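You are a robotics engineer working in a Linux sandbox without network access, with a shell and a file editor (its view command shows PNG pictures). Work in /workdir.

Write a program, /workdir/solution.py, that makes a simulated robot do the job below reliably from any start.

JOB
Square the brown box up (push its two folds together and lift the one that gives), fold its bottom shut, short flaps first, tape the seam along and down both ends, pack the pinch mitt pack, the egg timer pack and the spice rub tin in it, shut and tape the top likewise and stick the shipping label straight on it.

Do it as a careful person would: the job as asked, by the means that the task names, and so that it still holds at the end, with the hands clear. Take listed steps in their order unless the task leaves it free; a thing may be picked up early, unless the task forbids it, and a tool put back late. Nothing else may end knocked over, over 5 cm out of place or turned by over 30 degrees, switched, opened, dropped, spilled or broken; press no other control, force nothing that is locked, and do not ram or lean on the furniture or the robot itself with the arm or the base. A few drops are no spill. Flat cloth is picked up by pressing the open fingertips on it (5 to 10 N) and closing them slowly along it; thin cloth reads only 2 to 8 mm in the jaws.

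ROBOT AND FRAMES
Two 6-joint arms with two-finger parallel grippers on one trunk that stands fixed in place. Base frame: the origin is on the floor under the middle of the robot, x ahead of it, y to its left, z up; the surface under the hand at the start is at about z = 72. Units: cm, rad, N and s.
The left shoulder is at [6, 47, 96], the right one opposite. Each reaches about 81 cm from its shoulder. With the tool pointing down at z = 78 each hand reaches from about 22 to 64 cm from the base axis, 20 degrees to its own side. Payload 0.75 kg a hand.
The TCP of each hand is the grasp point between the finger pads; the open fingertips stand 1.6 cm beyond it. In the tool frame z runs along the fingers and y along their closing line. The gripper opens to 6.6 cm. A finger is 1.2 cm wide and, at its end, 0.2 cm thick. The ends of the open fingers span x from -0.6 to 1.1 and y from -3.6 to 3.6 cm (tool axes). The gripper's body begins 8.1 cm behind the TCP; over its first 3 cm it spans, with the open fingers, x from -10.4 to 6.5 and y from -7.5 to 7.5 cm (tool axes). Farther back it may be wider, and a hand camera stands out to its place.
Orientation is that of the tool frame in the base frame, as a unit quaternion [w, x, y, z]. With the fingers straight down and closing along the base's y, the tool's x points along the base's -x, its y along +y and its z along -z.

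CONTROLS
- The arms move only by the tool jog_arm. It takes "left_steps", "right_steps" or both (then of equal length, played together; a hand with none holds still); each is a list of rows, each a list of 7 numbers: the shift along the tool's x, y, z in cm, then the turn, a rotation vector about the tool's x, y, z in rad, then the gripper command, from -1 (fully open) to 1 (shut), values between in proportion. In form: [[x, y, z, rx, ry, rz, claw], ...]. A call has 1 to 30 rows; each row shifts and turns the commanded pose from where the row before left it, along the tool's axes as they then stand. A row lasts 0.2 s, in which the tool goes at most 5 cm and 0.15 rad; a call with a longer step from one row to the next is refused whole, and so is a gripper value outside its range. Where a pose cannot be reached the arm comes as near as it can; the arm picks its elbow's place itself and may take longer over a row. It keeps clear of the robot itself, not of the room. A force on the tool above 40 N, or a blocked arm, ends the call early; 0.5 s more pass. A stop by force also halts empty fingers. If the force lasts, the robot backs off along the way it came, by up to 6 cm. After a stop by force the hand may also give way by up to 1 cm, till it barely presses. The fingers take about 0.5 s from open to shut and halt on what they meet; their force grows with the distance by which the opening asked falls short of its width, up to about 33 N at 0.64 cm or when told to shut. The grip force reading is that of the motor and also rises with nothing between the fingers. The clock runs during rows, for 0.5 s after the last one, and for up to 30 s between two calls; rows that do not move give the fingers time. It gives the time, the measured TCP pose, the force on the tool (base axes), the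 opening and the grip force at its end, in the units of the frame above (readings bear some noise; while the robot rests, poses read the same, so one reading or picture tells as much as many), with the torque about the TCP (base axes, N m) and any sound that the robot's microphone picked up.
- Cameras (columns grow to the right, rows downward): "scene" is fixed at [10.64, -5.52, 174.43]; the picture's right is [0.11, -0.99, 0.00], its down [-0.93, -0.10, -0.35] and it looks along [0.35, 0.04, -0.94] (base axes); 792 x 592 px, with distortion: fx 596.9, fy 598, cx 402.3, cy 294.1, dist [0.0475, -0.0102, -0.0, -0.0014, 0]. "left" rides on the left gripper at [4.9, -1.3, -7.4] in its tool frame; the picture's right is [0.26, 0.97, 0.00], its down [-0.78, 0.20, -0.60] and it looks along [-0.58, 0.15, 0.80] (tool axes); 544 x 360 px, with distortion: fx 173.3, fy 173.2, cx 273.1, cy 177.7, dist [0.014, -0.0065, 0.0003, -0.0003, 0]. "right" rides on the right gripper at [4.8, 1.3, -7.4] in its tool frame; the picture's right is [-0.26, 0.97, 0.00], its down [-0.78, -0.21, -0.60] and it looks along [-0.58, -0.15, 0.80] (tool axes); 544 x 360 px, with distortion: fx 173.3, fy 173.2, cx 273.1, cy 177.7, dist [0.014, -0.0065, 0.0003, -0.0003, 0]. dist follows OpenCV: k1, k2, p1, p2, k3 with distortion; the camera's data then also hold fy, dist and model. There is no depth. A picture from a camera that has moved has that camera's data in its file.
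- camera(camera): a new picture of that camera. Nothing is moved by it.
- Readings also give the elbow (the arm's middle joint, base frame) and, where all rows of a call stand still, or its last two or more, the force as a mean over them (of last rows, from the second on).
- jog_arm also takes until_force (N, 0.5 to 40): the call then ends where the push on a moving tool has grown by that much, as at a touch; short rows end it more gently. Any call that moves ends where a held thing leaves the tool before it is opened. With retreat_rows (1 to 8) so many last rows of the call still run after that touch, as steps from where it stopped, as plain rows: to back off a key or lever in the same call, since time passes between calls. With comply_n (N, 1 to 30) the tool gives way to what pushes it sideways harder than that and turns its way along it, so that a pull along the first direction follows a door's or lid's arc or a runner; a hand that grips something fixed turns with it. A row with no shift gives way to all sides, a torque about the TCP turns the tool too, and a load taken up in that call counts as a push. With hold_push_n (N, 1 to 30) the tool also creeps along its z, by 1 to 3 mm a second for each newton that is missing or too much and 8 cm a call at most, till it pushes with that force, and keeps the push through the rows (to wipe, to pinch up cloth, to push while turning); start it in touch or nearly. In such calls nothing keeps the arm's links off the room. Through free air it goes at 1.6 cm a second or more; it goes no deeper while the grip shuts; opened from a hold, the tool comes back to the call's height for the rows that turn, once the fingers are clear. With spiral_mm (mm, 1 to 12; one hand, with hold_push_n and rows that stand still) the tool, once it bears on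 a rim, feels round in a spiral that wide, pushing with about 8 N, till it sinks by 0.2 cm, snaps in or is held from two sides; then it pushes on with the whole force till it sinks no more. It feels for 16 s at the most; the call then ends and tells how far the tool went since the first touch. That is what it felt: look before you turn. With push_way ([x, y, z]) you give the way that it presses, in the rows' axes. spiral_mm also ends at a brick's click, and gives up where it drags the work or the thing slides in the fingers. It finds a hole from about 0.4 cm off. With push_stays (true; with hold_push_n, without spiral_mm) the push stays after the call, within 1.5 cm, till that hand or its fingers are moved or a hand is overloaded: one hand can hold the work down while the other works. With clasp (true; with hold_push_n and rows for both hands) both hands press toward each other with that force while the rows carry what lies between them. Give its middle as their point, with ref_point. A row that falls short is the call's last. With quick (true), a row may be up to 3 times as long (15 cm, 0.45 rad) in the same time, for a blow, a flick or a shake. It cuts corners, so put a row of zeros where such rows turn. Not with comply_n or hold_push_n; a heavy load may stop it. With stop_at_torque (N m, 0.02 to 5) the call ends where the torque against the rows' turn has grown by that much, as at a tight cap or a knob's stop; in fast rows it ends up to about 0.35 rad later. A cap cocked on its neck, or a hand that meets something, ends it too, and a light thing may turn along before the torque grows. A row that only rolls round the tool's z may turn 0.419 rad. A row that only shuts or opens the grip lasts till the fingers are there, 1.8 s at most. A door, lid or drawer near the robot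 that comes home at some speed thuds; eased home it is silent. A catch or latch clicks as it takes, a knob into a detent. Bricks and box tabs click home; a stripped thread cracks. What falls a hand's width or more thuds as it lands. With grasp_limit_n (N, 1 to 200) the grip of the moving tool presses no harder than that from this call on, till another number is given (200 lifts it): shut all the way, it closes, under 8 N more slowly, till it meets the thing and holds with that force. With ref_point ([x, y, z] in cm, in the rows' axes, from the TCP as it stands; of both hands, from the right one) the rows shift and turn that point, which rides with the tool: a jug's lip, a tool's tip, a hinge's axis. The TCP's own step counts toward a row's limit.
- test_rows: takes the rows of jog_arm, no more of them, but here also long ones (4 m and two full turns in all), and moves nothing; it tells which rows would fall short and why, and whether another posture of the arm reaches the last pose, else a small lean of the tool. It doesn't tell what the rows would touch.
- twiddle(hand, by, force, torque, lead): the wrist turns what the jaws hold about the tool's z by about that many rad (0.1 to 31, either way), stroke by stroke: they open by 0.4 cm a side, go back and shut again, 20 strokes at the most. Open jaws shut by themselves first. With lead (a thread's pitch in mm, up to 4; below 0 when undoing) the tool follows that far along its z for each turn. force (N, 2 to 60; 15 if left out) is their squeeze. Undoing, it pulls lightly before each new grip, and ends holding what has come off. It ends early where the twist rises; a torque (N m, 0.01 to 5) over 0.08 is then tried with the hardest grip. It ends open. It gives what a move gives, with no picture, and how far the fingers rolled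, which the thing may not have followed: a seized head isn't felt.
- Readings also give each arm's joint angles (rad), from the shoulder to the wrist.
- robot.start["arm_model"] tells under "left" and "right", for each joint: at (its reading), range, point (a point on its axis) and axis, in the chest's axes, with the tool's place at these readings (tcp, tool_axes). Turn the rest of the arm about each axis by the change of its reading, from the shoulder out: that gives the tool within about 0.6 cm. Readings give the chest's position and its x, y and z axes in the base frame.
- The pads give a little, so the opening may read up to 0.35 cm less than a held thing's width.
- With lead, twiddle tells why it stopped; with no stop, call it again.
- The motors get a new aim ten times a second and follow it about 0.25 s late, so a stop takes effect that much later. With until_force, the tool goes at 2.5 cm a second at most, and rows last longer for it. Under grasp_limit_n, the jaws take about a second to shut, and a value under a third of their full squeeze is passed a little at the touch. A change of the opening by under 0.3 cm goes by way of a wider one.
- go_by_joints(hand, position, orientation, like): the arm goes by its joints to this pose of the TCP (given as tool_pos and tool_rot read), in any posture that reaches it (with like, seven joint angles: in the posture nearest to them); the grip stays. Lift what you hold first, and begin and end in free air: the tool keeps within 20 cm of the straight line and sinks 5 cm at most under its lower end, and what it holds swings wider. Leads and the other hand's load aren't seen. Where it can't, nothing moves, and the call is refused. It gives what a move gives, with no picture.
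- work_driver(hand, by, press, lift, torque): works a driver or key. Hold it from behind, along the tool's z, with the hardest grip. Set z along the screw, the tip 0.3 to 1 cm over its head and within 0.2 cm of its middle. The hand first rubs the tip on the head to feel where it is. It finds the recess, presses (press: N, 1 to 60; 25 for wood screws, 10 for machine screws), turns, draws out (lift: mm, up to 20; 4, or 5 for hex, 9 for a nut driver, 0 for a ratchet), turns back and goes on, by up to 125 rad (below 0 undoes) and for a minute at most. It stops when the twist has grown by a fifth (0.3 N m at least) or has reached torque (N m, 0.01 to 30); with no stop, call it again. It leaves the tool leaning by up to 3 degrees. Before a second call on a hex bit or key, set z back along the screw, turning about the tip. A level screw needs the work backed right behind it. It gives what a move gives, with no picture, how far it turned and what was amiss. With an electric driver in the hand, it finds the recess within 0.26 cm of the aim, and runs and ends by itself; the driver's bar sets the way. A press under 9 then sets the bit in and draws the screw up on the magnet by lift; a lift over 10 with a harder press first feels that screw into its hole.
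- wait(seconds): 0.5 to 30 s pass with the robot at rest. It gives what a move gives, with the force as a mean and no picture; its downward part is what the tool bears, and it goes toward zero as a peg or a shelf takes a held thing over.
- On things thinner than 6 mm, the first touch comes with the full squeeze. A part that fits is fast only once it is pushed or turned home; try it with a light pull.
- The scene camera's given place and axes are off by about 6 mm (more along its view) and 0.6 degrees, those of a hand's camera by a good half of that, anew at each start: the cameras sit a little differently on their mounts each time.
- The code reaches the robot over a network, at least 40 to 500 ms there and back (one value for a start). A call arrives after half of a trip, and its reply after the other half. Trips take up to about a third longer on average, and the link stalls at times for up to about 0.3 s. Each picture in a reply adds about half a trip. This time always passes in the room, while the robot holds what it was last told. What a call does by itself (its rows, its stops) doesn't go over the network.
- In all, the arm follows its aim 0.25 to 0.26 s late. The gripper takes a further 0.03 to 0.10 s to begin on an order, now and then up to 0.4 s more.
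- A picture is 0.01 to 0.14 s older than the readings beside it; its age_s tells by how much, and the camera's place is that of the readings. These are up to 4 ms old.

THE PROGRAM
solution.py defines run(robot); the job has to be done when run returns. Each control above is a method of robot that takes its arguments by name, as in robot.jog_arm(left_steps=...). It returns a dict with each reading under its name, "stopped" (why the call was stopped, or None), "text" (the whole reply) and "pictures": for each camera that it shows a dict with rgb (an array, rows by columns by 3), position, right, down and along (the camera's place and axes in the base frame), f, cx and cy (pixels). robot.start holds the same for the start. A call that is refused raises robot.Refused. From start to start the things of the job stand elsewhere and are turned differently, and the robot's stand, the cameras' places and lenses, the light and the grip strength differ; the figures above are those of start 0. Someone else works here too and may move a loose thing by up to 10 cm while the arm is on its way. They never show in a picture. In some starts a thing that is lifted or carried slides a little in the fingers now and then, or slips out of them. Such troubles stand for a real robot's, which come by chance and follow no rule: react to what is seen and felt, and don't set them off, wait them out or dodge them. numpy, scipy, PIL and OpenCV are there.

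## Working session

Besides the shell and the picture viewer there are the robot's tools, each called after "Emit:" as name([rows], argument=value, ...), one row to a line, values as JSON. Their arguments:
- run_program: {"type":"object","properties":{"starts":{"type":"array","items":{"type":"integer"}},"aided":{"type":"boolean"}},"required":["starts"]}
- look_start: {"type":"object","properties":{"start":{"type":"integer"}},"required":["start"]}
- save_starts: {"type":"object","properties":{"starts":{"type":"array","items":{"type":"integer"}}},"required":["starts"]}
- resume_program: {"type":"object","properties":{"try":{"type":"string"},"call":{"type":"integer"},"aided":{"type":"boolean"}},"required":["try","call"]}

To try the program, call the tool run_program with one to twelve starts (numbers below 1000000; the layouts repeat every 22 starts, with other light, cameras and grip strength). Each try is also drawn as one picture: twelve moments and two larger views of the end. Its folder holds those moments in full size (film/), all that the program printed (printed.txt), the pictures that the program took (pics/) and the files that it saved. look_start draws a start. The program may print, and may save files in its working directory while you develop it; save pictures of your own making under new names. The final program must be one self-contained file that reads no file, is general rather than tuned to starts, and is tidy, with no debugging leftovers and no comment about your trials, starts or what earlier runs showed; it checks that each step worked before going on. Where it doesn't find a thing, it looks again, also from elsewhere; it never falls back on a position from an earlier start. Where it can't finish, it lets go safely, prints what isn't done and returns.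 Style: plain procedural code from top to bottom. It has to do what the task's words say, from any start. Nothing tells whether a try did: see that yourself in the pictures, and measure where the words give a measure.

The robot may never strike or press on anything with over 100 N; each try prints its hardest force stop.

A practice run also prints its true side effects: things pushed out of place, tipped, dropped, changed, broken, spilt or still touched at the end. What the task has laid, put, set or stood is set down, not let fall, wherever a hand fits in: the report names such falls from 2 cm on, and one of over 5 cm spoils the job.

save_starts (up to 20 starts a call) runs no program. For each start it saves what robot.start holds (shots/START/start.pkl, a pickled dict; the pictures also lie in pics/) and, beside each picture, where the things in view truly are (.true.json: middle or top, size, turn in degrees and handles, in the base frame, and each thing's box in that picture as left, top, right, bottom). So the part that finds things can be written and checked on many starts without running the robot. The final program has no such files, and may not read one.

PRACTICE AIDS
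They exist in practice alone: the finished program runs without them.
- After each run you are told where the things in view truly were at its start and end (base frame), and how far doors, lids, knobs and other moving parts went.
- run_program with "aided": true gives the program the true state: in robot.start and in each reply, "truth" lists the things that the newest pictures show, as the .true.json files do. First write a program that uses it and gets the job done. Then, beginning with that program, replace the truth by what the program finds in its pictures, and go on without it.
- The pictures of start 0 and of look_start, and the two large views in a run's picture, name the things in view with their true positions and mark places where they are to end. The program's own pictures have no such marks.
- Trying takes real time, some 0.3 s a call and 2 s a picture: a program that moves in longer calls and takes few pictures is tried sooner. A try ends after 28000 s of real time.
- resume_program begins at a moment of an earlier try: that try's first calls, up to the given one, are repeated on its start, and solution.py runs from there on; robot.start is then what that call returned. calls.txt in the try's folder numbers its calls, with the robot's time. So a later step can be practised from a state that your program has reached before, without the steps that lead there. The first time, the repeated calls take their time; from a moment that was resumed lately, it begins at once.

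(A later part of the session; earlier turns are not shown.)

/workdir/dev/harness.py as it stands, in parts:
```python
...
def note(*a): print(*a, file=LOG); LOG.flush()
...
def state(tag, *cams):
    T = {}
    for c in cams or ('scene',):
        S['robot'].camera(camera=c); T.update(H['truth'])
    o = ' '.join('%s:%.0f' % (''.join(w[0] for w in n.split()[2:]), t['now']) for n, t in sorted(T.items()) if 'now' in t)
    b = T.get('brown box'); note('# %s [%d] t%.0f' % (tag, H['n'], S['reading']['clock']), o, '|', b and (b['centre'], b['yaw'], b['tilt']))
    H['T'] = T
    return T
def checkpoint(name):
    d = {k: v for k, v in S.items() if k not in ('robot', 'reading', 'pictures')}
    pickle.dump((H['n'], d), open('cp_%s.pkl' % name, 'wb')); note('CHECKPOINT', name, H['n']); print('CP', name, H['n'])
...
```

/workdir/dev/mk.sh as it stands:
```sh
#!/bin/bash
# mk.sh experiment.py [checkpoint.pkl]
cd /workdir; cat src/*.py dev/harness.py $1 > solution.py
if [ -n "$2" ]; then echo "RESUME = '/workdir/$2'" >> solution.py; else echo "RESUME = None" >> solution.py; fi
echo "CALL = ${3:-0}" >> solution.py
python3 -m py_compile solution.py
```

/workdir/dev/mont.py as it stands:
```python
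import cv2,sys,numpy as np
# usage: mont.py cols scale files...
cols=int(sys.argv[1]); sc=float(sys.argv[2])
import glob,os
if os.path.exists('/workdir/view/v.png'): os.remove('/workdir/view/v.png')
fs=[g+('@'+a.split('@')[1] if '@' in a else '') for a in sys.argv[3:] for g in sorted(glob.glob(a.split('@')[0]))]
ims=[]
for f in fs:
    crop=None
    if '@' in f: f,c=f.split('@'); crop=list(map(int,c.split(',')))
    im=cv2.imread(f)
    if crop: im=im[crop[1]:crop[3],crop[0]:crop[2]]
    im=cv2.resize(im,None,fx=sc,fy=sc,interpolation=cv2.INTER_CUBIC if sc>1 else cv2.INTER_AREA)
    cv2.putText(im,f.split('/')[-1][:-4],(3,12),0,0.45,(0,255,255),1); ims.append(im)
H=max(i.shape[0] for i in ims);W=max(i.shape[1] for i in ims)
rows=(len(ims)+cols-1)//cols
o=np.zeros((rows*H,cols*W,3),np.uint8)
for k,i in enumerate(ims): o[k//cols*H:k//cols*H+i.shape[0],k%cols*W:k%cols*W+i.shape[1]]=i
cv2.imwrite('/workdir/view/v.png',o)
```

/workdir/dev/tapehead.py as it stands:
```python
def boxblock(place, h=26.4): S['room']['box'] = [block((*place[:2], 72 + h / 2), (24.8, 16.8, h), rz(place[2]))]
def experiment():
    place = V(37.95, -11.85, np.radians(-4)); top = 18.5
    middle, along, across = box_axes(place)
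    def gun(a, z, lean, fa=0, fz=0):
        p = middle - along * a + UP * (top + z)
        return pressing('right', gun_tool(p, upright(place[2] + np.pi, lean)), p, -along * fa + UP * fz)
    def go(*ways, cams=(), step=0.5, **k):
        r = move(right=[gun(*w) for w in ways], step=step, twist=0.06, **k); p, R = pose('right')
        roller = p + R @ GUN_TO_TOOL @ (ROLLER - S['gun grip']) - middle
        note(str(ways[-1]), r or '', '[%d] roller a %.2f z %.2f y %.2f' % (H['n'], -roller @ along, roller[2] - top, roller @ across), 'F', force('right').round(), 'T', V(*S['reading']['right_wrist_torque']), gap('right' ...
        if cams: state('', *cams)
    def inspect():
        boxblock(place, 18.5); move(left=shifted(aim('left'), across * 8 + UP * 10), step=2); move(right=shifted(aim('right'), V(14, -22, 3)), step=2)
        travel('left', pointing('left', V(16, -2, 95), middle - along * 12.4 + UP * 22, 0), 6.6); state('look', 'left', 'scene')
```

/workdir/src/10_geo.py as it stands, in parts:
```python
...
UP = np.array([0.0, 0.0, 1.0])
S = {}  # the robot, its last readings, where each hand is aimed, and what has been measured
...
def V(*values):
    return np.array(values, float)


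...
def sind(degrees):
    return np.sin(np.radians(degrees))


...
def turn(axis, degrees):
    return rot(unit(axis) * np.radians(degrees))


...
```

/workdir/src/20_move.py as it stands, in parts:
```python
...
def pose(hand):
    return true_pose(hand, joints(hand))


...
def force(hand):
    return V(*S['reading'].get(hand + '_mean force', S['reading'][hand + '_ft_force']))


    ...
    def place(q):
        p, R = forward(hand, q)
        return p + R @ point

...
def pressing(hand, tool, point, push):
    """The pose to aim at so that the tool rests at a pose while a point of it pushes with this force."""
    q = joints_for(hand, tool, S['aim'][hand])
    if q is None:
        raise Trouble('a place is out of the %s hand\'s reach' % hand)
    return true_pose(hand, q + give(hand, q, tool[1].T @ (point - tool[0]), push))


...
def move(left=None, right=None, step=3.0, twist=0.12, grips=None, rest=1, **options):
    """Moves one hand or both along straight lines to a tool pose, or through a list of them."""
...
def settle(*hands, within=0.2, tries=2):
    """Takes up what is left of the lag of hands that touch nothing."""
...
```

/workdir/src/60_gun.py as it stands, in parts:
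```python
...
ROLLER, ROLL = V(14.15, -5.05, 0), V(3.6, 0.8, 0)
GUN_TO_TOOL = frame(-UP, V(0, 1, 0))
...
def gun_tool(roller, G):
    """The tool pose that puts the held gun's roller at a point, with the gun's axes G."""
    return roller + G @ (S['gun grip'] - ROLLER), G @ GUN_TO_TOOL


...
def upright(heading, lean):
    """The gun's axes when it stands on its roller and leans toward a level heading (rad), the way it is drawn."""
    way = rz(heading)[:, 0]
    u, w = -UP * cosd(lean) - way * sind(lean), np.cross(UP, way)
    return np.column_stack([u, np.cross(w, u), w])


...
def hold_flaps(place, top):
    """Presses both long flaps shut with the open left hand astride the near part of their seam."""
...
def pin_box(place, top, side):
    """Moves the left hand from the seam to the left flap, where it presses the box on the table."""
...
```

View /workdir/view/v.png

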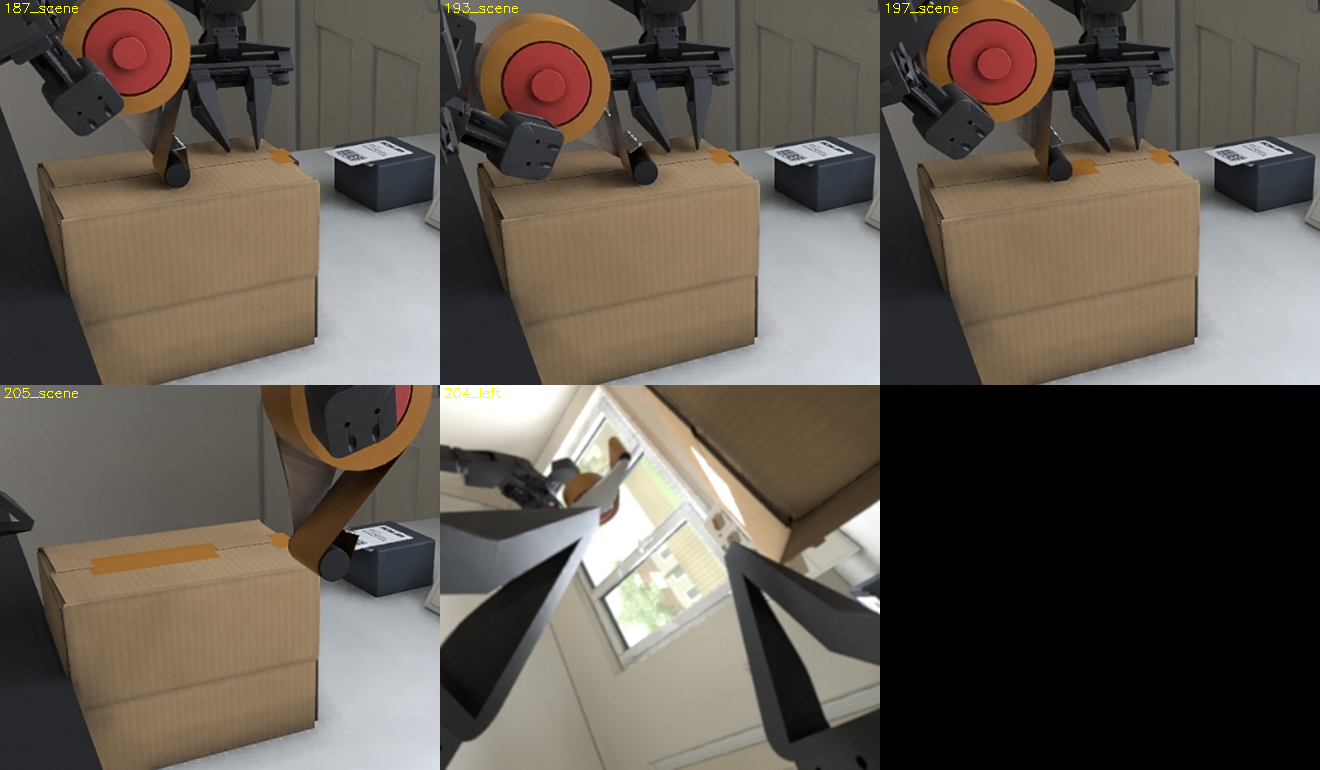

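```bash
cd /workdir; sed -i 's/        if cams: state(.., \*cams)/        if cams: state("", *cams)\n        return -roller @ along, roller[2] - top/' dev/tapehead.py; cat dev/tapehead.py - > dev/e30.py <<'E'
    go((-13.6, -4.5, 5), (-13.6, -4.5, 5, 6), rest=2)
    lift = -0.8 - go((-13.6, -0.8, 5, 6, 2))[1]
    go((-13.4, 0.2 + lift, 5, 5, 2), (-12.9, 1.0 + lift, 8, 4, 2), (-12, 1.7 + lift, 12, 1.5, 2), (-11, 1.7 + lift, 15, 0.7, 0))
    go((-11, 1.2, 15, 0.7, -14))
    go((-2, 1.2, 15, 0.7, -15))
    pin_box(place, top, -1)
    go((4, 1.2, 25, 0.7, -15)); go((10.5, 1.2, 40, 0.7, -15), cams=['scene']); go((11.5, 1.2, 42, 0.5, -8))
    go((12.8, 0.9, 46, 0, -2), (14.0, -0.3, 50))
    checkpoint('edge')
    go((13.6, -0.9, 50, -6.5), rest=2)
    go((13.6, -2.5, 50, -6.5, -1));  go((13.6, -5.5, 50, -6.5, -1), cams=['scene'])
    go((13.6, -5.5, 38, -4)); go((13.6, -5.5, 30, -4)); go((17, -5, 30), cams=['scene']); go((18, 5, 20), step=1)
    inspect()
E
sed -i 's/V(16, -2, 95), middle - along \* 12.4 + UP \* 22/V(16, 0, 96), middle - along * 12.4 + UP * 14/' dev/e30.py dev/tapehead.py
dev/mk.sh dev/e30.py runs/053_start3/cp_ready.pkl
```

```text
(no output)
```

Emit:
resume_program(try="053_start3", call=177)

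```text
start 3: the program ran to its end; ended at 486 s after 27 calls; force stops 0; side effects: parcel gun is still touched; picture: runs/055_start3/film.png
truly, at the start (base frame, cm): brown box middle [39.9, -10.8, 72.2], turned -73.0 degrees; pinch mitt pack middle [47.4, 15.0, 74.4], turned 37.0 degrees; brown box inside top [35.6, -12.2, 80.3], turned -73.0 degrees; egg timer pack middle [41.5, 21.8, 74.2], turned 41.0 degrees; spice rub tin middle [35.5, 28.8, 74.4], turned 41.0 degrees; shipping label middle [66.6, 18.4, 79.5], turned -83.0 degrees; brown box left bottom flap middle [30.3, -9.6, 72.8], turned to 0.0 degrees (shut 90.0, open 0.0); prize tray middle [41.5, 21.8, 72.4], turned 41.0 degrees; brown box left wall middle [38.7, -7.0, 72.8], turned to 2.0 degrees (shut 90.0, open 0.0); brown box front bottom flap middle [31.2, -13.6, 72.2], turned to 0.0 degrees (shut 90.0, open 0.0); brown box left top flap middle [47.0, -4.4, 72.8], turned to 0.0 degrees (shut 90.0, open 0.0); brown box front top flap middle [48.6, -8.1, 72.2], turned to 0.0 degrees (shut 90.0, open 0.0); brown box back bottom flap middle [35.9, -28.8, 73.1], turned to 0.0 degrees (shut 90.0, open 0.0); brown box back wall middle [44.7, -26.1, 73.1], turned to 178.0 degrees (shut 90.0, open 0.0); brown box back top flap middle [53.4, -23.4, 73.1], turned to 0.0 degrees (shut 90.0, open 0.0); brown box right bottom flap middle [37.5, -32.5, 72.5], turned to -0.0 degrees (shut 90.0, open 0.0)
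truly, at the end (base frame, cm): brown box middle [37.4, -19.9, 85.1], turned -4.0 degrees; brown box inside top [38.0, -11.7, 89.6], turned -4.0 degrees; spice rub tin middle [35.2, 30.6, 74.4], turned 42.0 degrees; shipping label middle [66.6, 18.4, 79.5], turned -83.0 degrees; red tape gun middle [33.8, -34.2, 113.0], turned -17.0 degrees; brown box left wall middle [26.0, -10.9, 85.1], turned to 89.0 degrees (shut 90.0, open 0.0); brown box left bottom flap middle [30.0, -11.2, 89.7], turned to 91.8 degrees (shut 90.0, open 0.0); brown box back bottom flap middle [38.5, -7.6, 90.2], turned to 90.4 degrees (shut 90.0, open 0.0); brown box left top flap middle [26.0, -10.9, 76.4], turned to 1.0 degrees (shut 90.0, open 0.0); brown box back wall middle [38.8, -3.6, 85.1], turned to 91.0 degrees (shut 90.0, open 0.0); brown box front bottom flap middle [37.7, -15.8, 90.2], turned to 90.1 degrees (shut 90.0, open 0.0); brown box back top flap middle [38.8, -3.7, 76.0], turned to 2.1 degrees (shut 90.0, open 0.0); brown box front top flap middle [37.4, -19.8, 76.0], turned to 1.0 degrees (shut 90.0, open 0.0); brown box right wall middle [50.3, -12.5, 85.1], turned to 89.0 degrees (shut 90.0, open 0.0); brown box right top flap middle [50.3, -12.6, 76.4], turned to -0.0 degrees (shut 90.0, open 0.0); prize tray middle [41.4, 23.9, 72.4], turned 43.0 degrees
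truly, parts that move: brown box left bottom flap turns from 90 (shut) to 0 (open) degrees: 0 at the start, 0 to 91.8 on the way, 91.8 at the end; brown box left wall turns from 90 (shut) to 0 (open) degrees: 2 at the start, 2 to 89 on the way, 89 at the end; brown box front bottom flap turns from 90 (shut) to 0 (open) degrees: 0 at the start, 0 to 90.4 on the way, 90.1 at the end; brown box left top flap turns from 90 (shut) to 0 (open) degrees: 0 at the start, 0 to 1.1 on the way, 1 at the end; brown box front top flap turns from 90 (shut) to 0 (open) degrees: 0 at the start, 0 to 1.1 on the way, 1 at the end; brown box back bottom flap turns from 90 (shut) to 0 (open) degrees: 0 at the start, 0 to 90.4 on the way, 90.4 at the end; brown box back wall turns from 90 (shut) to 0 (open) degrees: 178 at the start, 91 to 178 on the way, 91 at the end; brown box back top flap turns from 90 (shut) to 0 (open) degrees: 0 at the start, 0 to 2.1 on the way, 2.1 at the end
CP edge 190
```

```bash
cd /workdir; dev/L 130; R=$(ls -d runs/* | tail -1); python3 dev/mont.py 3 1.1 "$R/*_scene.png@100,100,500,450" $R/*_left.png@72,10,472,360
```

```text
runs/055_start3
   call 178 ['heard: rip']
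(-13.6, -4.5, 5, 6)  [178] roller a -13.15 z -4.80 y 0.16 F [ 9. -0. -6.] T [ 0.2  -1.06  0.19] 1.43
   call 179 ['heard: rip']
(-13.6, -0.8, 5, 6, 2)  [179] roller a -13.06 z -1.28 y 0.27 F [  8.  -1. -14.] T [ 0.4  -1.05  0.49] 1.44
   call 180 ['heard: rip']
(-11, np.float64(2.1760956564727336), 15, 0.7, 0)  [180] roller a -10.50 z 1.74 y 0.19 F [19.  7. -7.] T [0.17 0.14 0.37] 1.34
(-11, 1.2, 15, 0.7, -14)  [181] roller a -10.24 z 1.42 y 0.38 F [ 3.  1. 18.] T [-0.78 -0.31 -0.01] 1.34
(-2, 1.2, 15, 0.7, -15)  [182] roller a -1.82 z 1.44 y -0.05 F [11.  4. 10.] T [-0.3  -0.4   0.46] 1.34
   call 186 ['heard: snap']
(4, 1.2, 25, 0.7, -15)  [186] roller a 4.57 z 1.38 y 0.17 F [ 8.  5. 12.] T [-0.23 -0.86  0.35] 1.4
(10.5, 1.2, 40, 0.7, -15)  [187] roller a 11.74 z 0.38 y -0.04 F [6. 5. 7.] T [-0.08 -1.25  0.31] 1.67
#  [188] t450  | None
(11.5, 1.2, 42, 0.5, -8)  [189] roller a 12.22 z 0.51 y -0.07 F [6. 6. 0.] T [ 0.18 -0.57  0.29] 1.62
(14.0, -0.3, 50)  [190] roller a 14.24 z -0.43 y -0.03 F [0. 1. 4.] T [-0.12  0.35 -0.07] 1.35
CHECKPOINT edge 190
(13.6, -0.9, 50, -6.5)  [191] roller a 12.85 z -0.71 y -0.26 F [-8. -1.  2.] T [ 0.06  1.17 -0.29] 1.48
(13.6, -2.5, 50, -6.5, -1)  [192] roller a 12.73 z -2.51 y -0.35 F [-4.  2.  4.] T [-0.05  1.06 -0.27] 1.48
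(13.6, -5.5, 50, -6.5, -1)  [193] roller a 12.73 z -5.57 y -0.30 F [-3.  3.  4.] T [-0.09  1.02 -0.14] 1.48
#  [194] t462  | None
(13.6, -5.5, 38, -4)  [195] roller a 12.89 z -5.31 y -0.26 F [ -5.   0. -15.] T [ 0.37  0.65 -0.22] 1.48
(13.6, -5.5, 30, -4)  [196] roller a 13.43 z -5.09 y 0.30 F [-9. -0. -7.] T [-0.12  0.79 -0.48] 1.48
(17, -5, 30)  [197] roller a 17.08 z -5.16 y -0.11 F [  5.  11. -12.] T [0.51 0.21 0.18] 1.38
#  [198] t470  | None
(18, 5, 20)  [199] roller a 18.11 z 4.56 y -0.31 F [  1.   2. -13.] T [0.51 0.25 0.19] 1.38
# look [204] t485  | None
```

View /workdir/view/v.png

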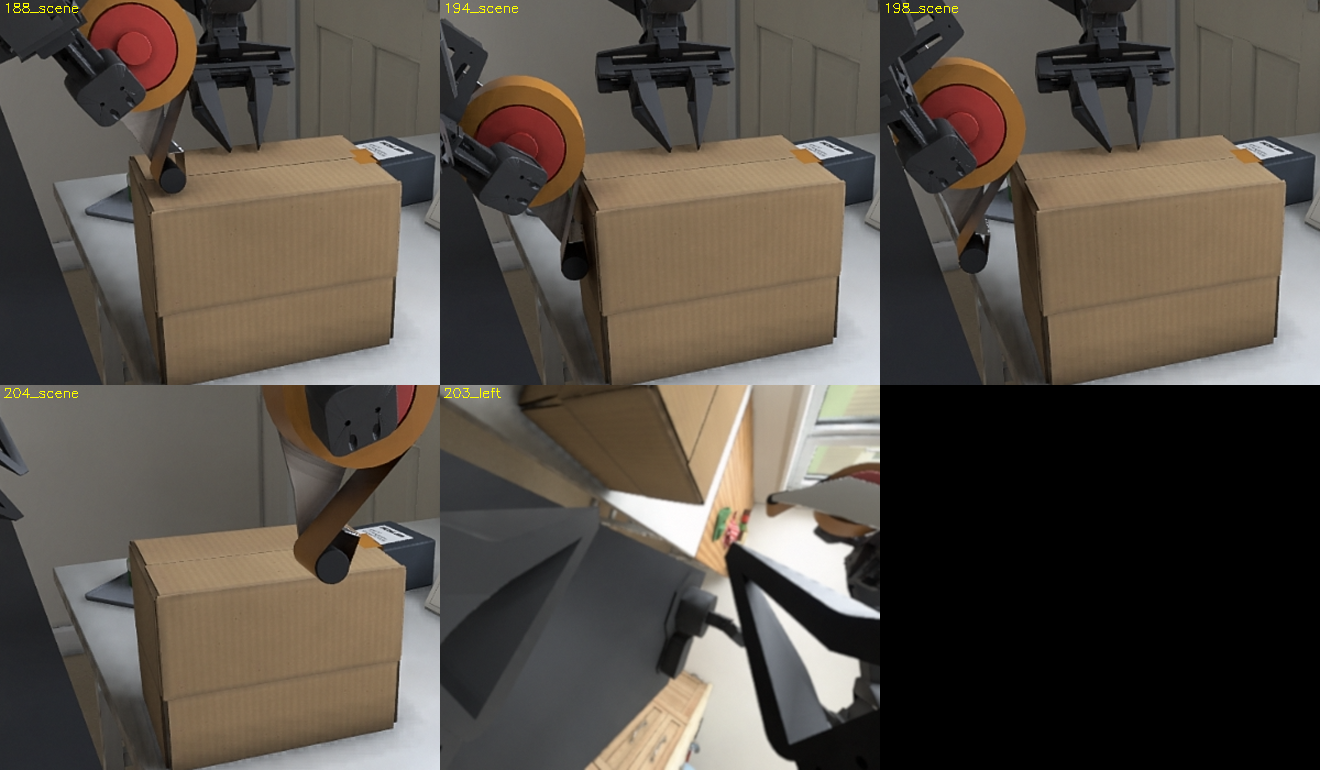

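```bash
cd /workdir
cat dev/tapehead.py - > dev/e31.py <<'E'
    def truth(tag):
        T = state(tag); t = T.get('red tape gun'); p, R = pose('right'); G = R @ GUN_TO_TOOL.T
        if t: note('    gun', t['centre'], t['yaw'], t['tilt'], t.get('handles'), 'model', p - G @ S['gun grip'], p + G @ (V(-9.5, -1.7, 0) - S['gun grip']), np.degrees(np.arctan2(G[1, 0], G[0, 0])).round(1))
    spot = middle - across * 16 + along * 2 + UP * 1.2; G = upright(place[2] + np.pi, 10)
    move(right=[gun_tool(spot + UP * 27, G), gun_tool(spot + UP * 2, G)], step=2); settle('right'); truth('before')
    for f in (10, 18, 24, 30):
        r = move(right=pressing('right', gun_tool(spot, G), spot, -UP * f), step=0.4, rest=2); p, R = pose('right')
        note(f, r, p + R @ GUN_TO_TOOL @ (ROLLER - S['gun grip']) - spot, force('right'), S['reading']['right_wrist_torque']); truth('press')
    move(right=gun_tool(spot + UP * 3, G), step=1); truth('after')
    move(right=[gun_tool(spot + UP * 27, G), gun(-18, 9, 5)], step=2); side = hold_flaps(place, top); go((-16, -4.5, 5), step=1); settle('right'); checkpoint('ready'); truth('ready')
    go((-13.6, -4.5, 5), (-13.6, -4.5, 5, 6), rest=2)
    lift = -0.8 - go((-13.6, -0.8, 5, 6, 2))[1]
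    go((-13.4, 0.2 + lift, 5, 5, 2), (-12.9, 1.0 + lift, 8, 4, 2), (-12.3, 1.7 + lift, 12, 1.5, 2), (-11.5, 1.7 + lift, 15, 0.5, 0))
    go((-11.5, 1.2, 15, 0.5, -12))
    go((-2, 1.2, 15, 0.7, -13))
    pin_box(place, top, side)
    go((4, 1.2, 20, 0.7, -13)); go((10.5, 1.2, 25, 0.7, -13), cams=['scene']); go((11.5, 1.2, 30, 0.5, -8))
    go((12.8, 0.9, 40, 0, -2), (14.0, -0.3, 50))
    checkpoint('edge')
    go((13.6, -0.9, 50, -6.5), rest=2)
    go((13.6, -2.5, 50, -6.5, -1));  go((13.6, -5.5, 50, -6.5, -1)); truth('down')
    go((13.6, -5.5, 38, -4)); go((13.6, -5.5, 30, -4)); go((17, -5, 30), cams=['scene']); go((18, 5, 20), step=1)
    inspect()
E
dev/mk.sh dev/e31.py runs/053_start3/cp_deep.pkl
```

```text
(no output)
```

Emit:
resume_program(try="053_start3", call=170, aided=true)

```text
start 3: the program ran to its end; ended at 510 s after 50 calls; force stops 0; side effects: parcel gun is still touched; picture: runs/056_start3/film.png
truly, at the start (base frame, cm): brown box middle [39.9, -10.8, 72.2], turned -73.0 degrees; pinch mitt pack middle [47.4, 15.0, 74.4], turned 37.0 degrees; brown box inside top [35.6, -12.2, 80.3], turned -73.0 degrees; egg timer pack middle [41.5, 21.8, 74.2], turned 41.0 degrees; spice rub tin middle [35.5, 28.8, 74.4], turned 41.0 degrees; shipping label middle [66.6, 18.4, 79.5], turned -83.0 degrees; brown box left bottom flap middle [30.3, -9.6, 72.8], turned to 0.0 degrees (shut 90.0, open 0.0); prize tray middle [41.5, 21.8, 72.4], turned 41.0 degrees; brown box left wall middle [38.7, -7.0, 72.8], turned to 2.0 degrees (shut 90.0, open 0.0); brown box front bottom flap middle [31.2, -13.6, 72.2], turned to 0.0 degrees (shut 90.0, open 0.0); brown box left top flap middle [47.0, -4.4, 72.8], turned to 0.0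 degrees (shut 90.0, open 0.0); brown box front top flap middle [48.6, -8.1, 72.2], turned to 0.0 degrees (shut 90.0, open 0.0); brown box back bottom flap middle [35.9, -28.8, 73.1], turned to 0.0 degrees (shut 90.0, open 0.0); brown box back wall middle [44.7, -26.1, 73.1], turned to 178.0 degrees (shut 90.0, open 0.0); brown box back top flap middle [53.4, -23.4, 73.1], turned to 0.0 degrees (shut 90.0, open 0.0); brown box right bottom flap middle [37.5, -32.5, 72.5], turned to -0.0 degrees (shut 90.0, open 0.0)
truly, at the end (base frame, cm): brown box middle [37.1, -19.9, 85.1], turned -4.0 degrees; brown box inside top [37.6, -11.8, 89.6], turned -4.0 degrees; spice rub tin middle [35.2, 30.6, 74.4], turned 42.0 degrees; shipping label middle [66.6, 18.4, 79.5], turned -83.0 degrees; red tape gun middle [33.7, -33.4, 113.0], turned -6.0 degrees; brown box left wall middle [25.8, -10.9, 85.1], turned to 87.6 degrees (shut 90.0, open 0.0); brown box left bottom flap middle [29.8, -11.4, 89.7], turned to 91.8 degrees (shut 90.0, open 0.0); brown box back bottom flap middle [38.5, -7.7, 90.2], turned to 90.3 degrees (shut 90.0, open 0.0); brown box left top flap middle [25.9, -10.9, 76.4], turned to 1.0 degrees (shut 90.0, open 0.0); brown box back wall middle [38.8, -3.7, 85.1], turned to 92.4 degrees (shut 90.0, open 0.0); brown box front bottom flap middle [37.3, -15.9, 90.2], turned to 90.3 degrees (shut 90.0, open 0.0); brown box back top flap middle [38.8, -3.8, 76.0], turned to 2.1 degrees (shut 90.0, open 0.0); brown box right bottom flap middle [46.0, -12.2, 89.7], turned to 91.9 degrees (shut 90.0, open 0.0); brown box front top flap middle [37.1, -19.9, 76.0], turned to 0.6 degrees (shut 90.0, open 0.0); brown box right wall middle [50.1, -12.6, 85.1],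 turned to 87.6 degrees (shut 90.0, open 0.0); brown box right top flap middle [50.1, -12.7, 76.4], turned to -0.0 degrees (shut 90.0, open 0.0)
truly, parts that move: brown box left bottom flap turns from 90 (shut) to 0 (open) degrees: 0 at the start, 0 to 91.9 on the way, 91.8 at the end; brown box left wall turns from 90 (shut) to 0 (open) degrees: 2 at the start, 2 to 87.6 on the way, 87.6 at the end; brown box front bottom flap turns from 90 (shut) to 0 (open) degrees: 0 at the start, 0 to 90.3 on the way, 90.3 at the end; brown box left top flap turns from 90 (shut) to 0 (open) degrees: 0 at the start, 0 to 1.1 on the way, 1 at the end; brown box front top flap turns from 90 (shut) to 0 (open) degrees: 0 at the start, 0 to 0.8 on the way, 0.6 at the end; brown box back bottom flap turns from 90 (shut) to 0 (open) degrees: 0 at the start, 0 to 90.3 on the way, 90.3 at the end; brown box back wall turns from 90 (shut) to 0 (open) degrees: 178 at the start, 92.4 to 178 on the way, 92.4 at the end; brown box back top flap turns from 90 (shut) to 0 (open) degrees: 0 at the start, 0 to 2.1 on the way, 2.1 at the end
CP ready 191
CP edge 206
```

```bash
cd /workdir; dev/L 150 | grep -v '^#'; R=$(ls -d runs/* | tail -1); python3 dev/mont.py 3 1.1 $(ls $R/*_scene.png | sed -n '5p;6p;8p;10p;11p' | sed 's/$/@100,150,500,590/') $R/*_left.png@72,10,472,360
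```

```text
runs/056_start3
    gun [41.4, -29.1, 89.7] -12.0 89 [[38.2, -28.7, 98.6]] model [ 41.38 -28.23  90.19] [ 38.04 -27.97  99.24] -5.3
10 None [-0.42  0.07  0.5 ] [-4.58 -1.39 16.68] [-1.05, 0.28, -0.04]
    gun [41.2, -29.2, 87.9] -10.0 89 [[38.2, -28.8, 96.9]] model [ 41.2  -28.25  88.45] [ 38.06 -28.14  97.58] 0.5
18 None [-0.42  0.12  0.49] [-2.45 -1.56 22.81] [-0.62, 0.05, 0.26]
    gun [41.2, -29.2, 87.9] -10.0 89 [[38.2, -28.8, 96.9]] model [ 41.21 -28.24  88.44] [ 38.08 -28.16  97.57] 1.6
24 None [-0.47  0.13  0.5 ] [-4.27 -0.41 29.33] [-1.11, 0.06, -0.17]
    gun [41.2, -29.2, 87.9] -10.0 89 [[38.2, -28.8, 96.9]] model [ 41.22 -28.25  88.44] [ 38.12 -28.17  97.58] 1.7
30 None [-0.48  0.15  0.49] [-1.85 -0.67 34.58] [-1.26, -0.09, 0.14]
    gun [41.2, -29.2, 87.9] -10.0 89 [[38.2, -28.8, 96.9]] model [ 41.23 -28.24  88.43] [ 38.14 -28.17  97.58] 2.2
    gun [41.5, -29.2, 90.4] -14.0 88 [[38.3, -28.6, 99.4]] model [ 41.53 -28.17  90.89] [ 38.22 -27.93  99.96] -4.4
   choose left (np.float64(0.9839736115867833), (25, -1))
(-16, -4.5, 5)  [189] roller a -16.09 z -4.24 y -0.12 F [3. 1. 1.] T [-0.07  0.03 -0.28] 1.38
CHECKPOINT ready 191
    gun [57.6, -14.3, 100.2] -22.0 89 [[55.2, -13.9, 109.4]] model [ 57.65 -13.24 100.54] [ 55.15 -13.09 109.85] -2.1
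   call 193 ['heard: rip']
(-13.6, -4.5, 5, 6)  [193] roller a -13.04 z -4.52 y 0.14 F [ 8. -0. -7.] T [ 0.13 -1.04  0.01] 1.41
   call 194 ['heard: rip']
(-13.6, -0.8, 5, 6, 2)  [194] roller a -13.04 z -0.67 y 0.49 F [  7.   1. -14.] T [ 0.39 -1.03  0.44] 1.45
   call 195 ['heard: rip']
(-11.5, np.float64(1.574886174019832), 15, 0.5, 0)  [195] roller a -11.26 z 1.73 y 0.25 F [17.  8. -6.] T [0.07 0.13 0.06] 1.39
(-11.5, 1.2, 15, 0.5, -12)  [196] roller a -11.02 z 1.42 y 0.15 F [ 5.  2. 12.] T [-0.68 -0.26 -0.22] 1.39
   call 197 ['heard: snap, rip']
(-2, 1.2, 15, 0.7, -13)  [197] roller a -1.50 z 1.45 y 0.14 F [11.  4.  6.] T [-0.08 -0.27  0.41] 1.39
   call 202 ['heard: rip, rip']
(4, 1.2, 20, 0.7, -13)  [202] roller a 4.76 z 1.46 y 0.10 F [9. 4. 8.] T [ 0.03 -0.41  0.43] 1.39
   call 203 ['heard: rip, rip, rip']
(10.5, 1.2, 25, 0.7, -13)  [203] roller a 11.42 z 1.47 y 0.00 F [7. 6. 7.] T [ 0.11 -0.58  0.37] 1.39
(11.5, 1.2, 30, 0.5, -8)  [205] roller a 11.97 z 1.48 y 0.22 F [6. 6. 2.] T [ 0.06 -0.47  0.32] 1.39
(14.0, -0.3, 50)  [206] roller a 14.00 z -0.04 y 0.22 F [2. 0. 3.] T [-0.07  0.34  0.01] 1.4
CHECKPOINT edge 206
(13.6, -0.9, 50, -6.5)  [207] roller a 13.35 z -0.51 y 0.04 F [-7.  2.  4.] T [-0.04  1.29 -0.3 ] 1.46
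(13.6, -2.5, 50, -6.5, -1)  [208] roller a 13.30 z -2.29 y -0.19 F [-6.  3.  4.] T [-0.08  1.23 -0.34] 1.47
(13.6, -5.5, 50, -6.5, -1)  [209] roller a 13.27 z -5.32 y -0.01 F [-4.  3.  4.] T [-0.1   1.24 -0.18] 1.47
    gun [17.5, -11.4, 97.5] -9.0 90 [[9.6, -10.2, 102.7]] model [ 17.26 -10.39  98.21] [  8.96  -9.72 103.08] -4.5
   call 211 ['heard: snap']
(13.6, -5.5, 38, -4)  [211] roller a 13.33 z -5.13 y 0.29 F [ -5.   2. -15.] T [ 0.53  0.81 -0.03] 1.47
(13.6, -5.5, 30, -4)  [212] roller a 13.56 z -4.63 y 0.53 F [-7.  1. -8.] T [-0.22  0.79 -0.42] 1.47
(17, -5, 30)  [213] roller a 16.92 z -5.03 y 0.27 F [  5.  11. -10.] T [0.24 0.15 0.09] 1.39
(18, 5, 20)  [215] roller a 18.21 z 5.08 y -0.06 F [  1.   0. -11.] T [0.47 0.27 0.18] 1.39
```

View /workdir/view/v.png

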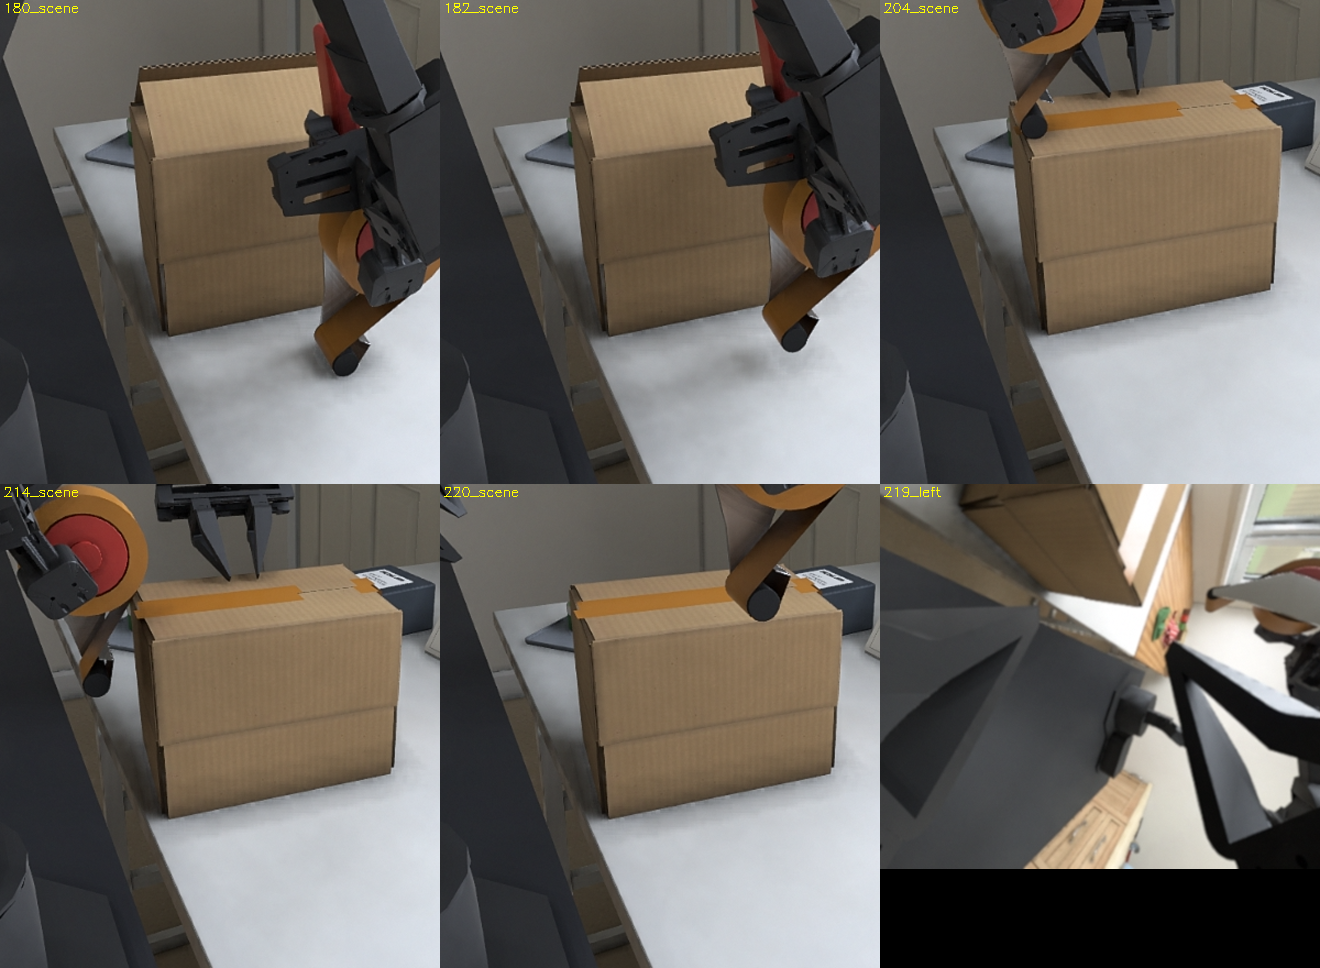

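```bash
cd /workdir; cat dev/tapehead.py - > dev/e32.py <<'E'
    c = ['scene']
    go((-16, 3, 15), (-11, 2.5, 15), step=1)
    go((-11, 1.4, 15, 0, -13)); go((-9, 1.4, 15, 0.5, -13), cams=c)
    go((-9, 2.2, 15), (-8, 2.2, 15)); go((-8, 1.4, 15, 0, -13)); go((-6, 1.4, 15, 0.5, -13), cams=c)
    go((-6, 2.2, 15), (-4, 2.2, 15)); go((-4, 1.4, 15, 0, -13)); go((-2, 1.4, 15, 0.5, -13), cams=c)
    pin_box(place, top, -1)
    go((-2, 2.2, 15), (2, 2.2, 15)); go((2, 1.4, 15, 0, -13)); go((4, 1.4, 15, 0.5, -13), cams=c)
    go((-3, 1.4, 15, 0, -13), cams=c); go((6, 1.4, 15, 0.5, -13), cams=c)
E
dev/mk.sh dev/e32.py runs/056_start3/cp_ready.pkl
```

```text
(no output)
```

Emit:
resume_program(try="056_start3", call=191)

```text
start 3: the program ran to its end; ended at 488 s after 23 calls; force stops 0; side effects: parcel back bottom is still touched; parcel gun is still touched; picture: runs/057_start3/film.png
truly, at the start (base frame, cm): brown box middle [39.9, -10.8, 72.2], turned -73.0 degrees; pinch mitt pack middle [47.4, 15.0, 74.4], turned 37.0 degrees; brown box inside top [35.6, -12.2, 80.3], turned -73.0 degrees; egg timer pack middle [41.5, 21.8, 74.2], turned 41.0 degrees; spice rub tin middle [35.5, 28.8, 74.4], turned 41.0 degrees; shipping label middle [66.6, 18.4, 79.5], turned -83.0 degrees; brown box left bottom flap middle [30.3, -9.6, 72.8], turned to 0.0 degrees (shut 90.0, open 0.0); prize tray middle [41.5, 21.8, 72.4], turned 41.0 degrees; brown box left wall middle [38.7, -7.0, 72.8], turned to 2.0 degrees (shut 90.0, open 0.0); brown box front bottom flap middle [31.2, -13.6, 72.2], turned to 0.0 degrees (shut 90.0, open 0.0); brown box left top flap middle [47.0, -4.4, 72.8], turned to 0.0 degrees (shut 90.0, open 0.0); brown box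 front top flap middle [48.6, -8.1, 72.2], turned to 0.0 degrees (shut 90.0, open 0.0); brown box back bottom flap middle [35.9, -28.8, 73.1], turned to 0.0 degrees (shut 90.0, open 0.0); brown box back wall middle [44.7, -26.1, 73.1], turned to 178.0 degrees (shut 90.0, open 0.0); brown box back top flap middle [53.4, -23.4, 73.1], turned to 0.0 degrees (shut 90.0, open 0.0); brown box right bottom flap middle [37.5, -32.5, 72.5], turned to -0.0 degrees (shut 90.0, open 0.0)
truly, at the end (base frame, cm): brown box middle [37.0, -19.9, 85.1], turned -4.0 degrees; brown box inside top [37.6, -11.7, 89.6], turned -4.0 degrees; spice rub tin middle [35.2, 30.6, 74.4], turned 42.0 degrees; shipping label middle [66.6, 18.4, 79.5], turned -83.0 degrees; brown box back bottom flap middle [38.5, -7.7, 90.2], turned to 90.3 degrees (shut 90.0, open 0.0); brown box back wall middle [38.8, -3.6, 85.1], turned to 92.4 degrees (shut 90.0, open 0.0); red tape gun middle [33.0, -12.5, 106.4], turned -18.0 degrees; brown box left bottom flap middle [29.8, -11.3, 89.7], turned to 91.8 degrees (shut 90.0, open 0.0); brown box right bottom flap middle [46.0, -12.2, 89.7], turned to 91.9 degrees (shut 90.0, open 0.0); brown box front bottom flap middle [37.3, -15.8, 90.2], turned to 90.4 degrees (shut 90.0, open 0.0); brown box left wall middle [25.8, -10.9, 85.1], turned to 87.6 degrees (shut 90.0, open 0.0); brown box right wall middle [50.1, -12.6, 85.1], turned to 87.6 degrees (shut 90.0, open 0.0); brown box left top flap middle [25.8, -10.9, 76.4], turned to 1.0 degrees (shut 90.0, open 0.0); brown box right top flap middle [50.1, -12.6, 76.4], turned to -0.0 degrees (shut 90.0, open 0.0); brown box front top flap middle [37.0, -19.9, 76.0], turned to 0.5 degrees (shut 90.0, open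 0.0); prize tray middle [41.4, 23.9, 72.4], turned 43.0 degrees
truly, parts that move: brown box left bottom flap turns from 90 (shut) to 0 (open) degrees: 0 at the start, 0 to 91.9 on the way, 91.8 at the end; brown box left wall turns from 90 (shut) to 0 (open) degrees: 2 at the start, 2 to 87.6 on the way, 87.6 at the end; brown box front bottom flap turns from 90 (shut) to 0 (open) degrees: 0 at the start, 0 to 90.4 on the way, 90.4 at the end; brown box left top flap turns from 90 (shut) to 0 (open) degrees: 0 at the start, 0 to 1.1 on the way, 1 at the end; brown box front top flap turns from 90 (shut) to 0 (open) degrees: 0 at the start, 0 to 0.8 on the way, 0.5 at the end; brown box back bottom flap turns from 90 (shut) to 0 (open) degrees: 0 at the start, 0 to 90.3 on the way, 90.3 at the end; brown box back wall turns from 90 (shut) to 0 (open) degrees: 178 at the start, 92.4 to 178 on the way, 92.4 at the end; brown box back top flap turns from 90 (shut) to 0 (open) degrees: 0 at the start, 0 to 0 on the way, 0 at the end
```

```bash
cd /workdir; dev/L 150 | grep -v '^#'; R=$(ls -d runs/* | tail -1); python3 dev/mont.py 3 1.6 "$R/*_scene.png@200,150,480,300"
```

```text
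runs/057_start3
(-11, 2.5, 15)  [192] roller a -10.96 z 2.56 y 0.19 F [18.  8. -6.] T [0.14 0.13 0.28] 1.37
(-11, 1.4, 15, 0, -13)  [193] roller a -10.54 z 1.42 y -0.01 F [-0.  1. 13.] T [-0.72 -0.05 -0.29] 1.37
(-9, 1.4, 15, 0.5, -13)  [194] roller a -8.54 z 1.41 y -0.10 F [13.  4.  4.] T [-0.15 -0.18  0.39] 1.37
(-8, 2.2, 15)  [196] roller a -8.02 z 2.26 y 0.16 F [17.  8. -6.] T [0.15 0.15 0.36] 1.37
(-8, 1.4, 15, 0, -13)  [197] roller a -7.33 z 1.40 y 0.04 F [-6. -3. 10.] T [-0.86 -0.16 -0.21] 1.37
(-6, 1.4, 15, 0.5, -13)  [198] roller a -5.55 z 1.40 y -0.14 F [12.  4.  4.] T [-0.09 -0.22  0.41] 1.37
(-4, 2.2, 15)  [200] roller a -4.04 z 2.36 y 0.01 F [15.  8. -6.] T [0.09 0.08 0.1 ] 1.37
(-4, 1.4, 15, 0, -13)  [201] roller a -3.31 z 1.40 y 0.01 F [-5. -4. 11.] T [-0.87 -0.12 -0.23] 1.37
(-2, 1.4, 15, 0.5, -13)  [202] roller a -1.45 z 1.43 y -0.10 F [10.  6.  6.] T [-0.24 -0.19  0.12] 1.37
(2, 2.2, 15)  [207] roller a 1.70 z 2.86 y 0.24 F [13.  7. -3.] T [0.27 0.04 0.35] 1.37
(2, 1.4, 15, 0, -13)  [208] roller a 2.74 z 1.42 y 0.09 F [ 4.  1. 11.] T [-0.42 -0.16  0.28] 1.37
(4, 1.4, 15, 0.5, -13)  [209] roller a 4.52 z 1.42 y -0.19 F [10.  5.  4.] T [ 0.03 -0.25  0.39] 1.37
(-3, 1.4, 15, 0, -13)  [211] roller a -1.30 z 1.36 y 0.42 F [-9. -3.  8.] T [-0.47  0.43 -0.41] 1.37
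(6, 1.4, 15, 0.5, -13)  [213] roller a 6.77 z 1.41 y 0.17 F [10.  6.  4.] T [ 0.   -0.18  0.35] 1.37
```

View /workdir/view/v.png

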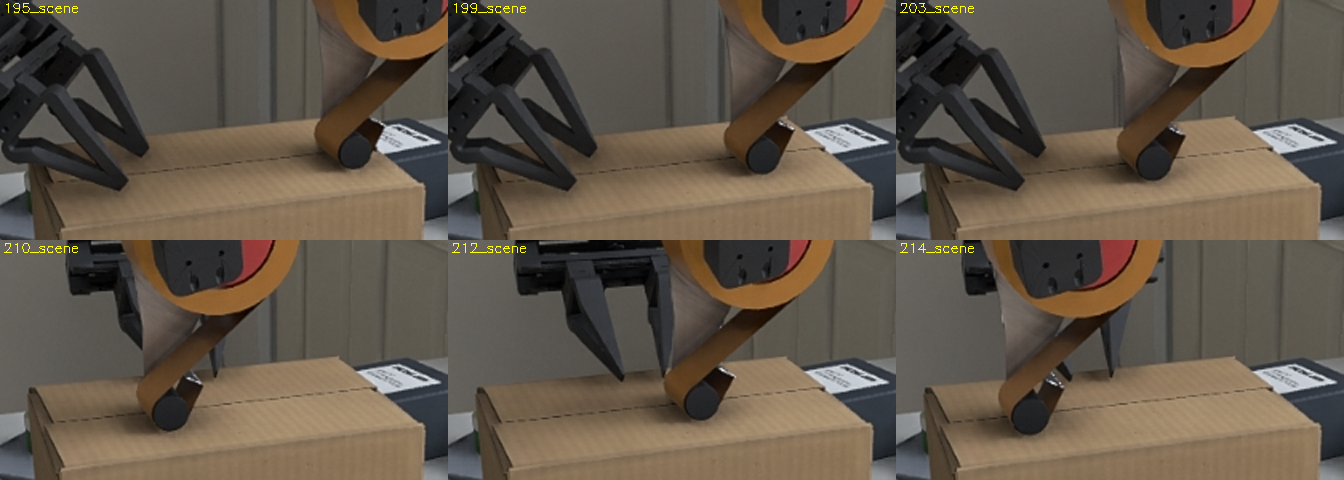

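```bash
cd /workdir; python3 - <<'E'
s=open('dev/tapehead.py').read()
s=s.replace("def gun(a, z, lean, fa=0, fz=0):","def gun(a, z, lean, fa=0, fz=0, tilt=0, yaw=0):").replace("upright(place[2] + np.pi, lean))","turn(UP, yaw) @ turn(along, tilt) @ upright(place[2] + np.pi, lean))")
s+='''    def truth(tag=''):
        T = state(tag); t = T.get('red tape gun'); p, R = pose('right'); G = R @ GUN_TO_TOOL.T
        if t:
            lean = np.degrees(np.arccos(-G[2, 0])); hd = np.degrees(np.arctan2(G[1, 0], G[0, 0])); b = np.degrees(place[2])
            note('    gun off', V(*t['centre']) - (p - G @ S['gun grip']), 'tilt', t['tilt'], 'side true %.1f model %.1f' % (np.degrees(sind(t['yaw'] - b) * sind(lean)), np.degrees(sind(hd - b) * sind(lean))))
'''
open('dev/tapehead.py','w').write(s)
E
cat dev/tapehead.py - > dev/e32.py <<'E'
    go((-16, 3, 15), (-11, 2.5, 15), step=1); truth()
    go((-11, 1.4, 15, 0, -13)); truth()
    for i, t in enumerate((0, 1, 2, 3, 4, 5, 6, 7)):
        go((-10 + 1.2 * i, 1.4, 15, 0.5, -13, t)); truth()
    pin_box(place, top, -1)
    for i, t in enumerate((8, 7, 6, 5, 4, 3, 2, 1)):
        go((-0.4 + 1.2 * i, 1.4, 15, 0.5, -13, t)); truth()
E
dev/mk.sh dev/e32.py runs/056_start3/cp_ready.pkl
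```

```text
(no output)
```

Emit:
resume_program(try="056_start3", call=191, aided=true)

```text
start 3: the program ran to its end; ended at 486 s after 39 calls; force stops 0; side effects: parcel back bottom is still touched; parcel gun is still touched; picture: runs/058_start3/film.png
truly, at the start (base frame, cm): brown box middle [39.9, -10.8, 72.2], turned -73.0 degrees; pinch mitt pack middle [47.4, 15.0, 74.4], turned 37.0 degrees; brown box inside top [35.6, -12.2, 80.3], turned -73.0 degrees; egg timer pack middle [41.5, 21.8, 74.2], turned 41.0 degrees; spice rub tin middle [35.5, 28.8, 74.4], turned 41.0 degrees; shipping label middle [66.6, 18.4, 79.5], turned -83.0 degrees; brown box left bottom flap middle [30.3, -9.6, 72.8], turned to 0.0 degrees (shut 90.0, open 0.0); prize tray middle [41.5, 21.8, 72.4], turned 41.0 degrees; brown box left wall middle [38.7, -7.0, 72.8], turned to 2.0 degrees (shut 90.0, open 0.0); brown box front bottom flap middle [31.2, -13.6, 72.2], turned to 0.0 degrees (shut 90.0, open 0.0); brown box left top flap middle [47.0, -4.4, 72.8], turned to 0.0 degrees (shut 90.0, open 0.0); brown box front top flap middle [48.6, -8.1, 72.2], turned to 0.0 degrees (shut 90.0, open 0.0); brown box back bottom flap middle [35.9, -28.8, 73.1], turned to 0.0 degrees (shut 90.0, open 0.0); brown box back wall middle [44.7, -26.1, 73.1], turned to 178.0 degrees (shut 90.0, open 0.0); brown box back top flap middle [53.4, -23.4, 73.1], turned to 0.0 degrees (shut 90.0, open 0.0); brown box right bottom flap middle [37.5, -32.5, 72.5], turned to -0.0 degrees (shut 90.0, open 0.0)
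truly, at the end (base frame, cm): brown box middle [37.0, -19.9, 85.1], turned -4.0 degrees; brown box inside top [37.6, -11.7, 89.6], turned -4.0 degrees; spice rub tin middle [35.2, 30.6, 74.4], turned 42.0 degrees; shipping label middle [66.6, 18.4, 79.5], turned -83.0 degrees; brown box back bottom flap middle [38.5, -7.7, 90.2], turned to 90.3 degrees (shut 90.0, open 0.0); brown box back wall middle [38.8, -3.6, 85.1], turned to 92.4 degrees (shut 90.0, open 0.0); red tape gun middle [31.1, -12.5, 106.4], turned -7.0 degrees; brown box right bottom flap middle [46.0, -12.2, 89.7], turned to 91.9 degrees (shut 90.0, open 0.0); brown box left bottom flap middle [29.8, -11.3, 89.7], turned to 91.8 degrees (shut 90.0, open 0.0); brown box front bottom flap middle [37.3, -15.8, 90.2], turned to 90.3 degrees (shut 90.0, open 0.0); brown box left wall middle [25.8, -10.9, 85.1], turned to 87.6 degrees (shut 90.0, open 0.0); brown box right wall middle [50.1, -12.6, 85.1], turned to 87.6 degrees (shut 90.0, open 0.0); brown box left top flap middle [25.8, -10.9, 76.4], turned to 1.0 degrees (shut 90.0, open 0.0); brown box right top flap middle [50.1, -12.6, 76.4], turned to -0.0 degrees (shut 90.0, open 0.0); brown box front top flap middle [37.0, -19.9, 76.0], turned to 0.5 degrees (shut 90.0, open 0.0); prize tray middle [41.4, 23.9, 72.4], turned 43.0 degrees
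truly, parts that move: brown box left bottom flap turns from 90 (shut) to 0 (open) degrees: 0 at the start, 0 to 91.8 on the way, 91.8 at the end; brown box left wall turns from 90 (shut) to 0 (open) degrees: 2 at the start, 2 to 87.6 on the way, 87.6 at the end; brown box front bottom flap turns from 90 (shut) to 0 (open) degrees: 0 at the start, 0 to 90.4 on the way, 90.3 at the end; brown box left top flap turns from 90 (shut) to 0 (open) degrees: 0 at the start, 0 to 1.1 on the way, 1 at the end; brown box front top flap turns from 90 (shut) to 0 (open) degrees: 0 at the start, 0 to 0.5 on the way, 0.5 at the end; brown box back bottom flap turns from 90 (shut) to 0 (open) degrees: 0 at the start, 0 to 90.3 on the way, 90.3 at the end; brown box back wall turns from 90 (shut) to 0 (open) degrees: 178 at the start, 92.4 to 178 on the way, 92.4 at the end; brown box back top flap turns from 90 (shut) to 0 (open) degrees: 0 at the start, 0 to 0 on the way, 0 at the end
```

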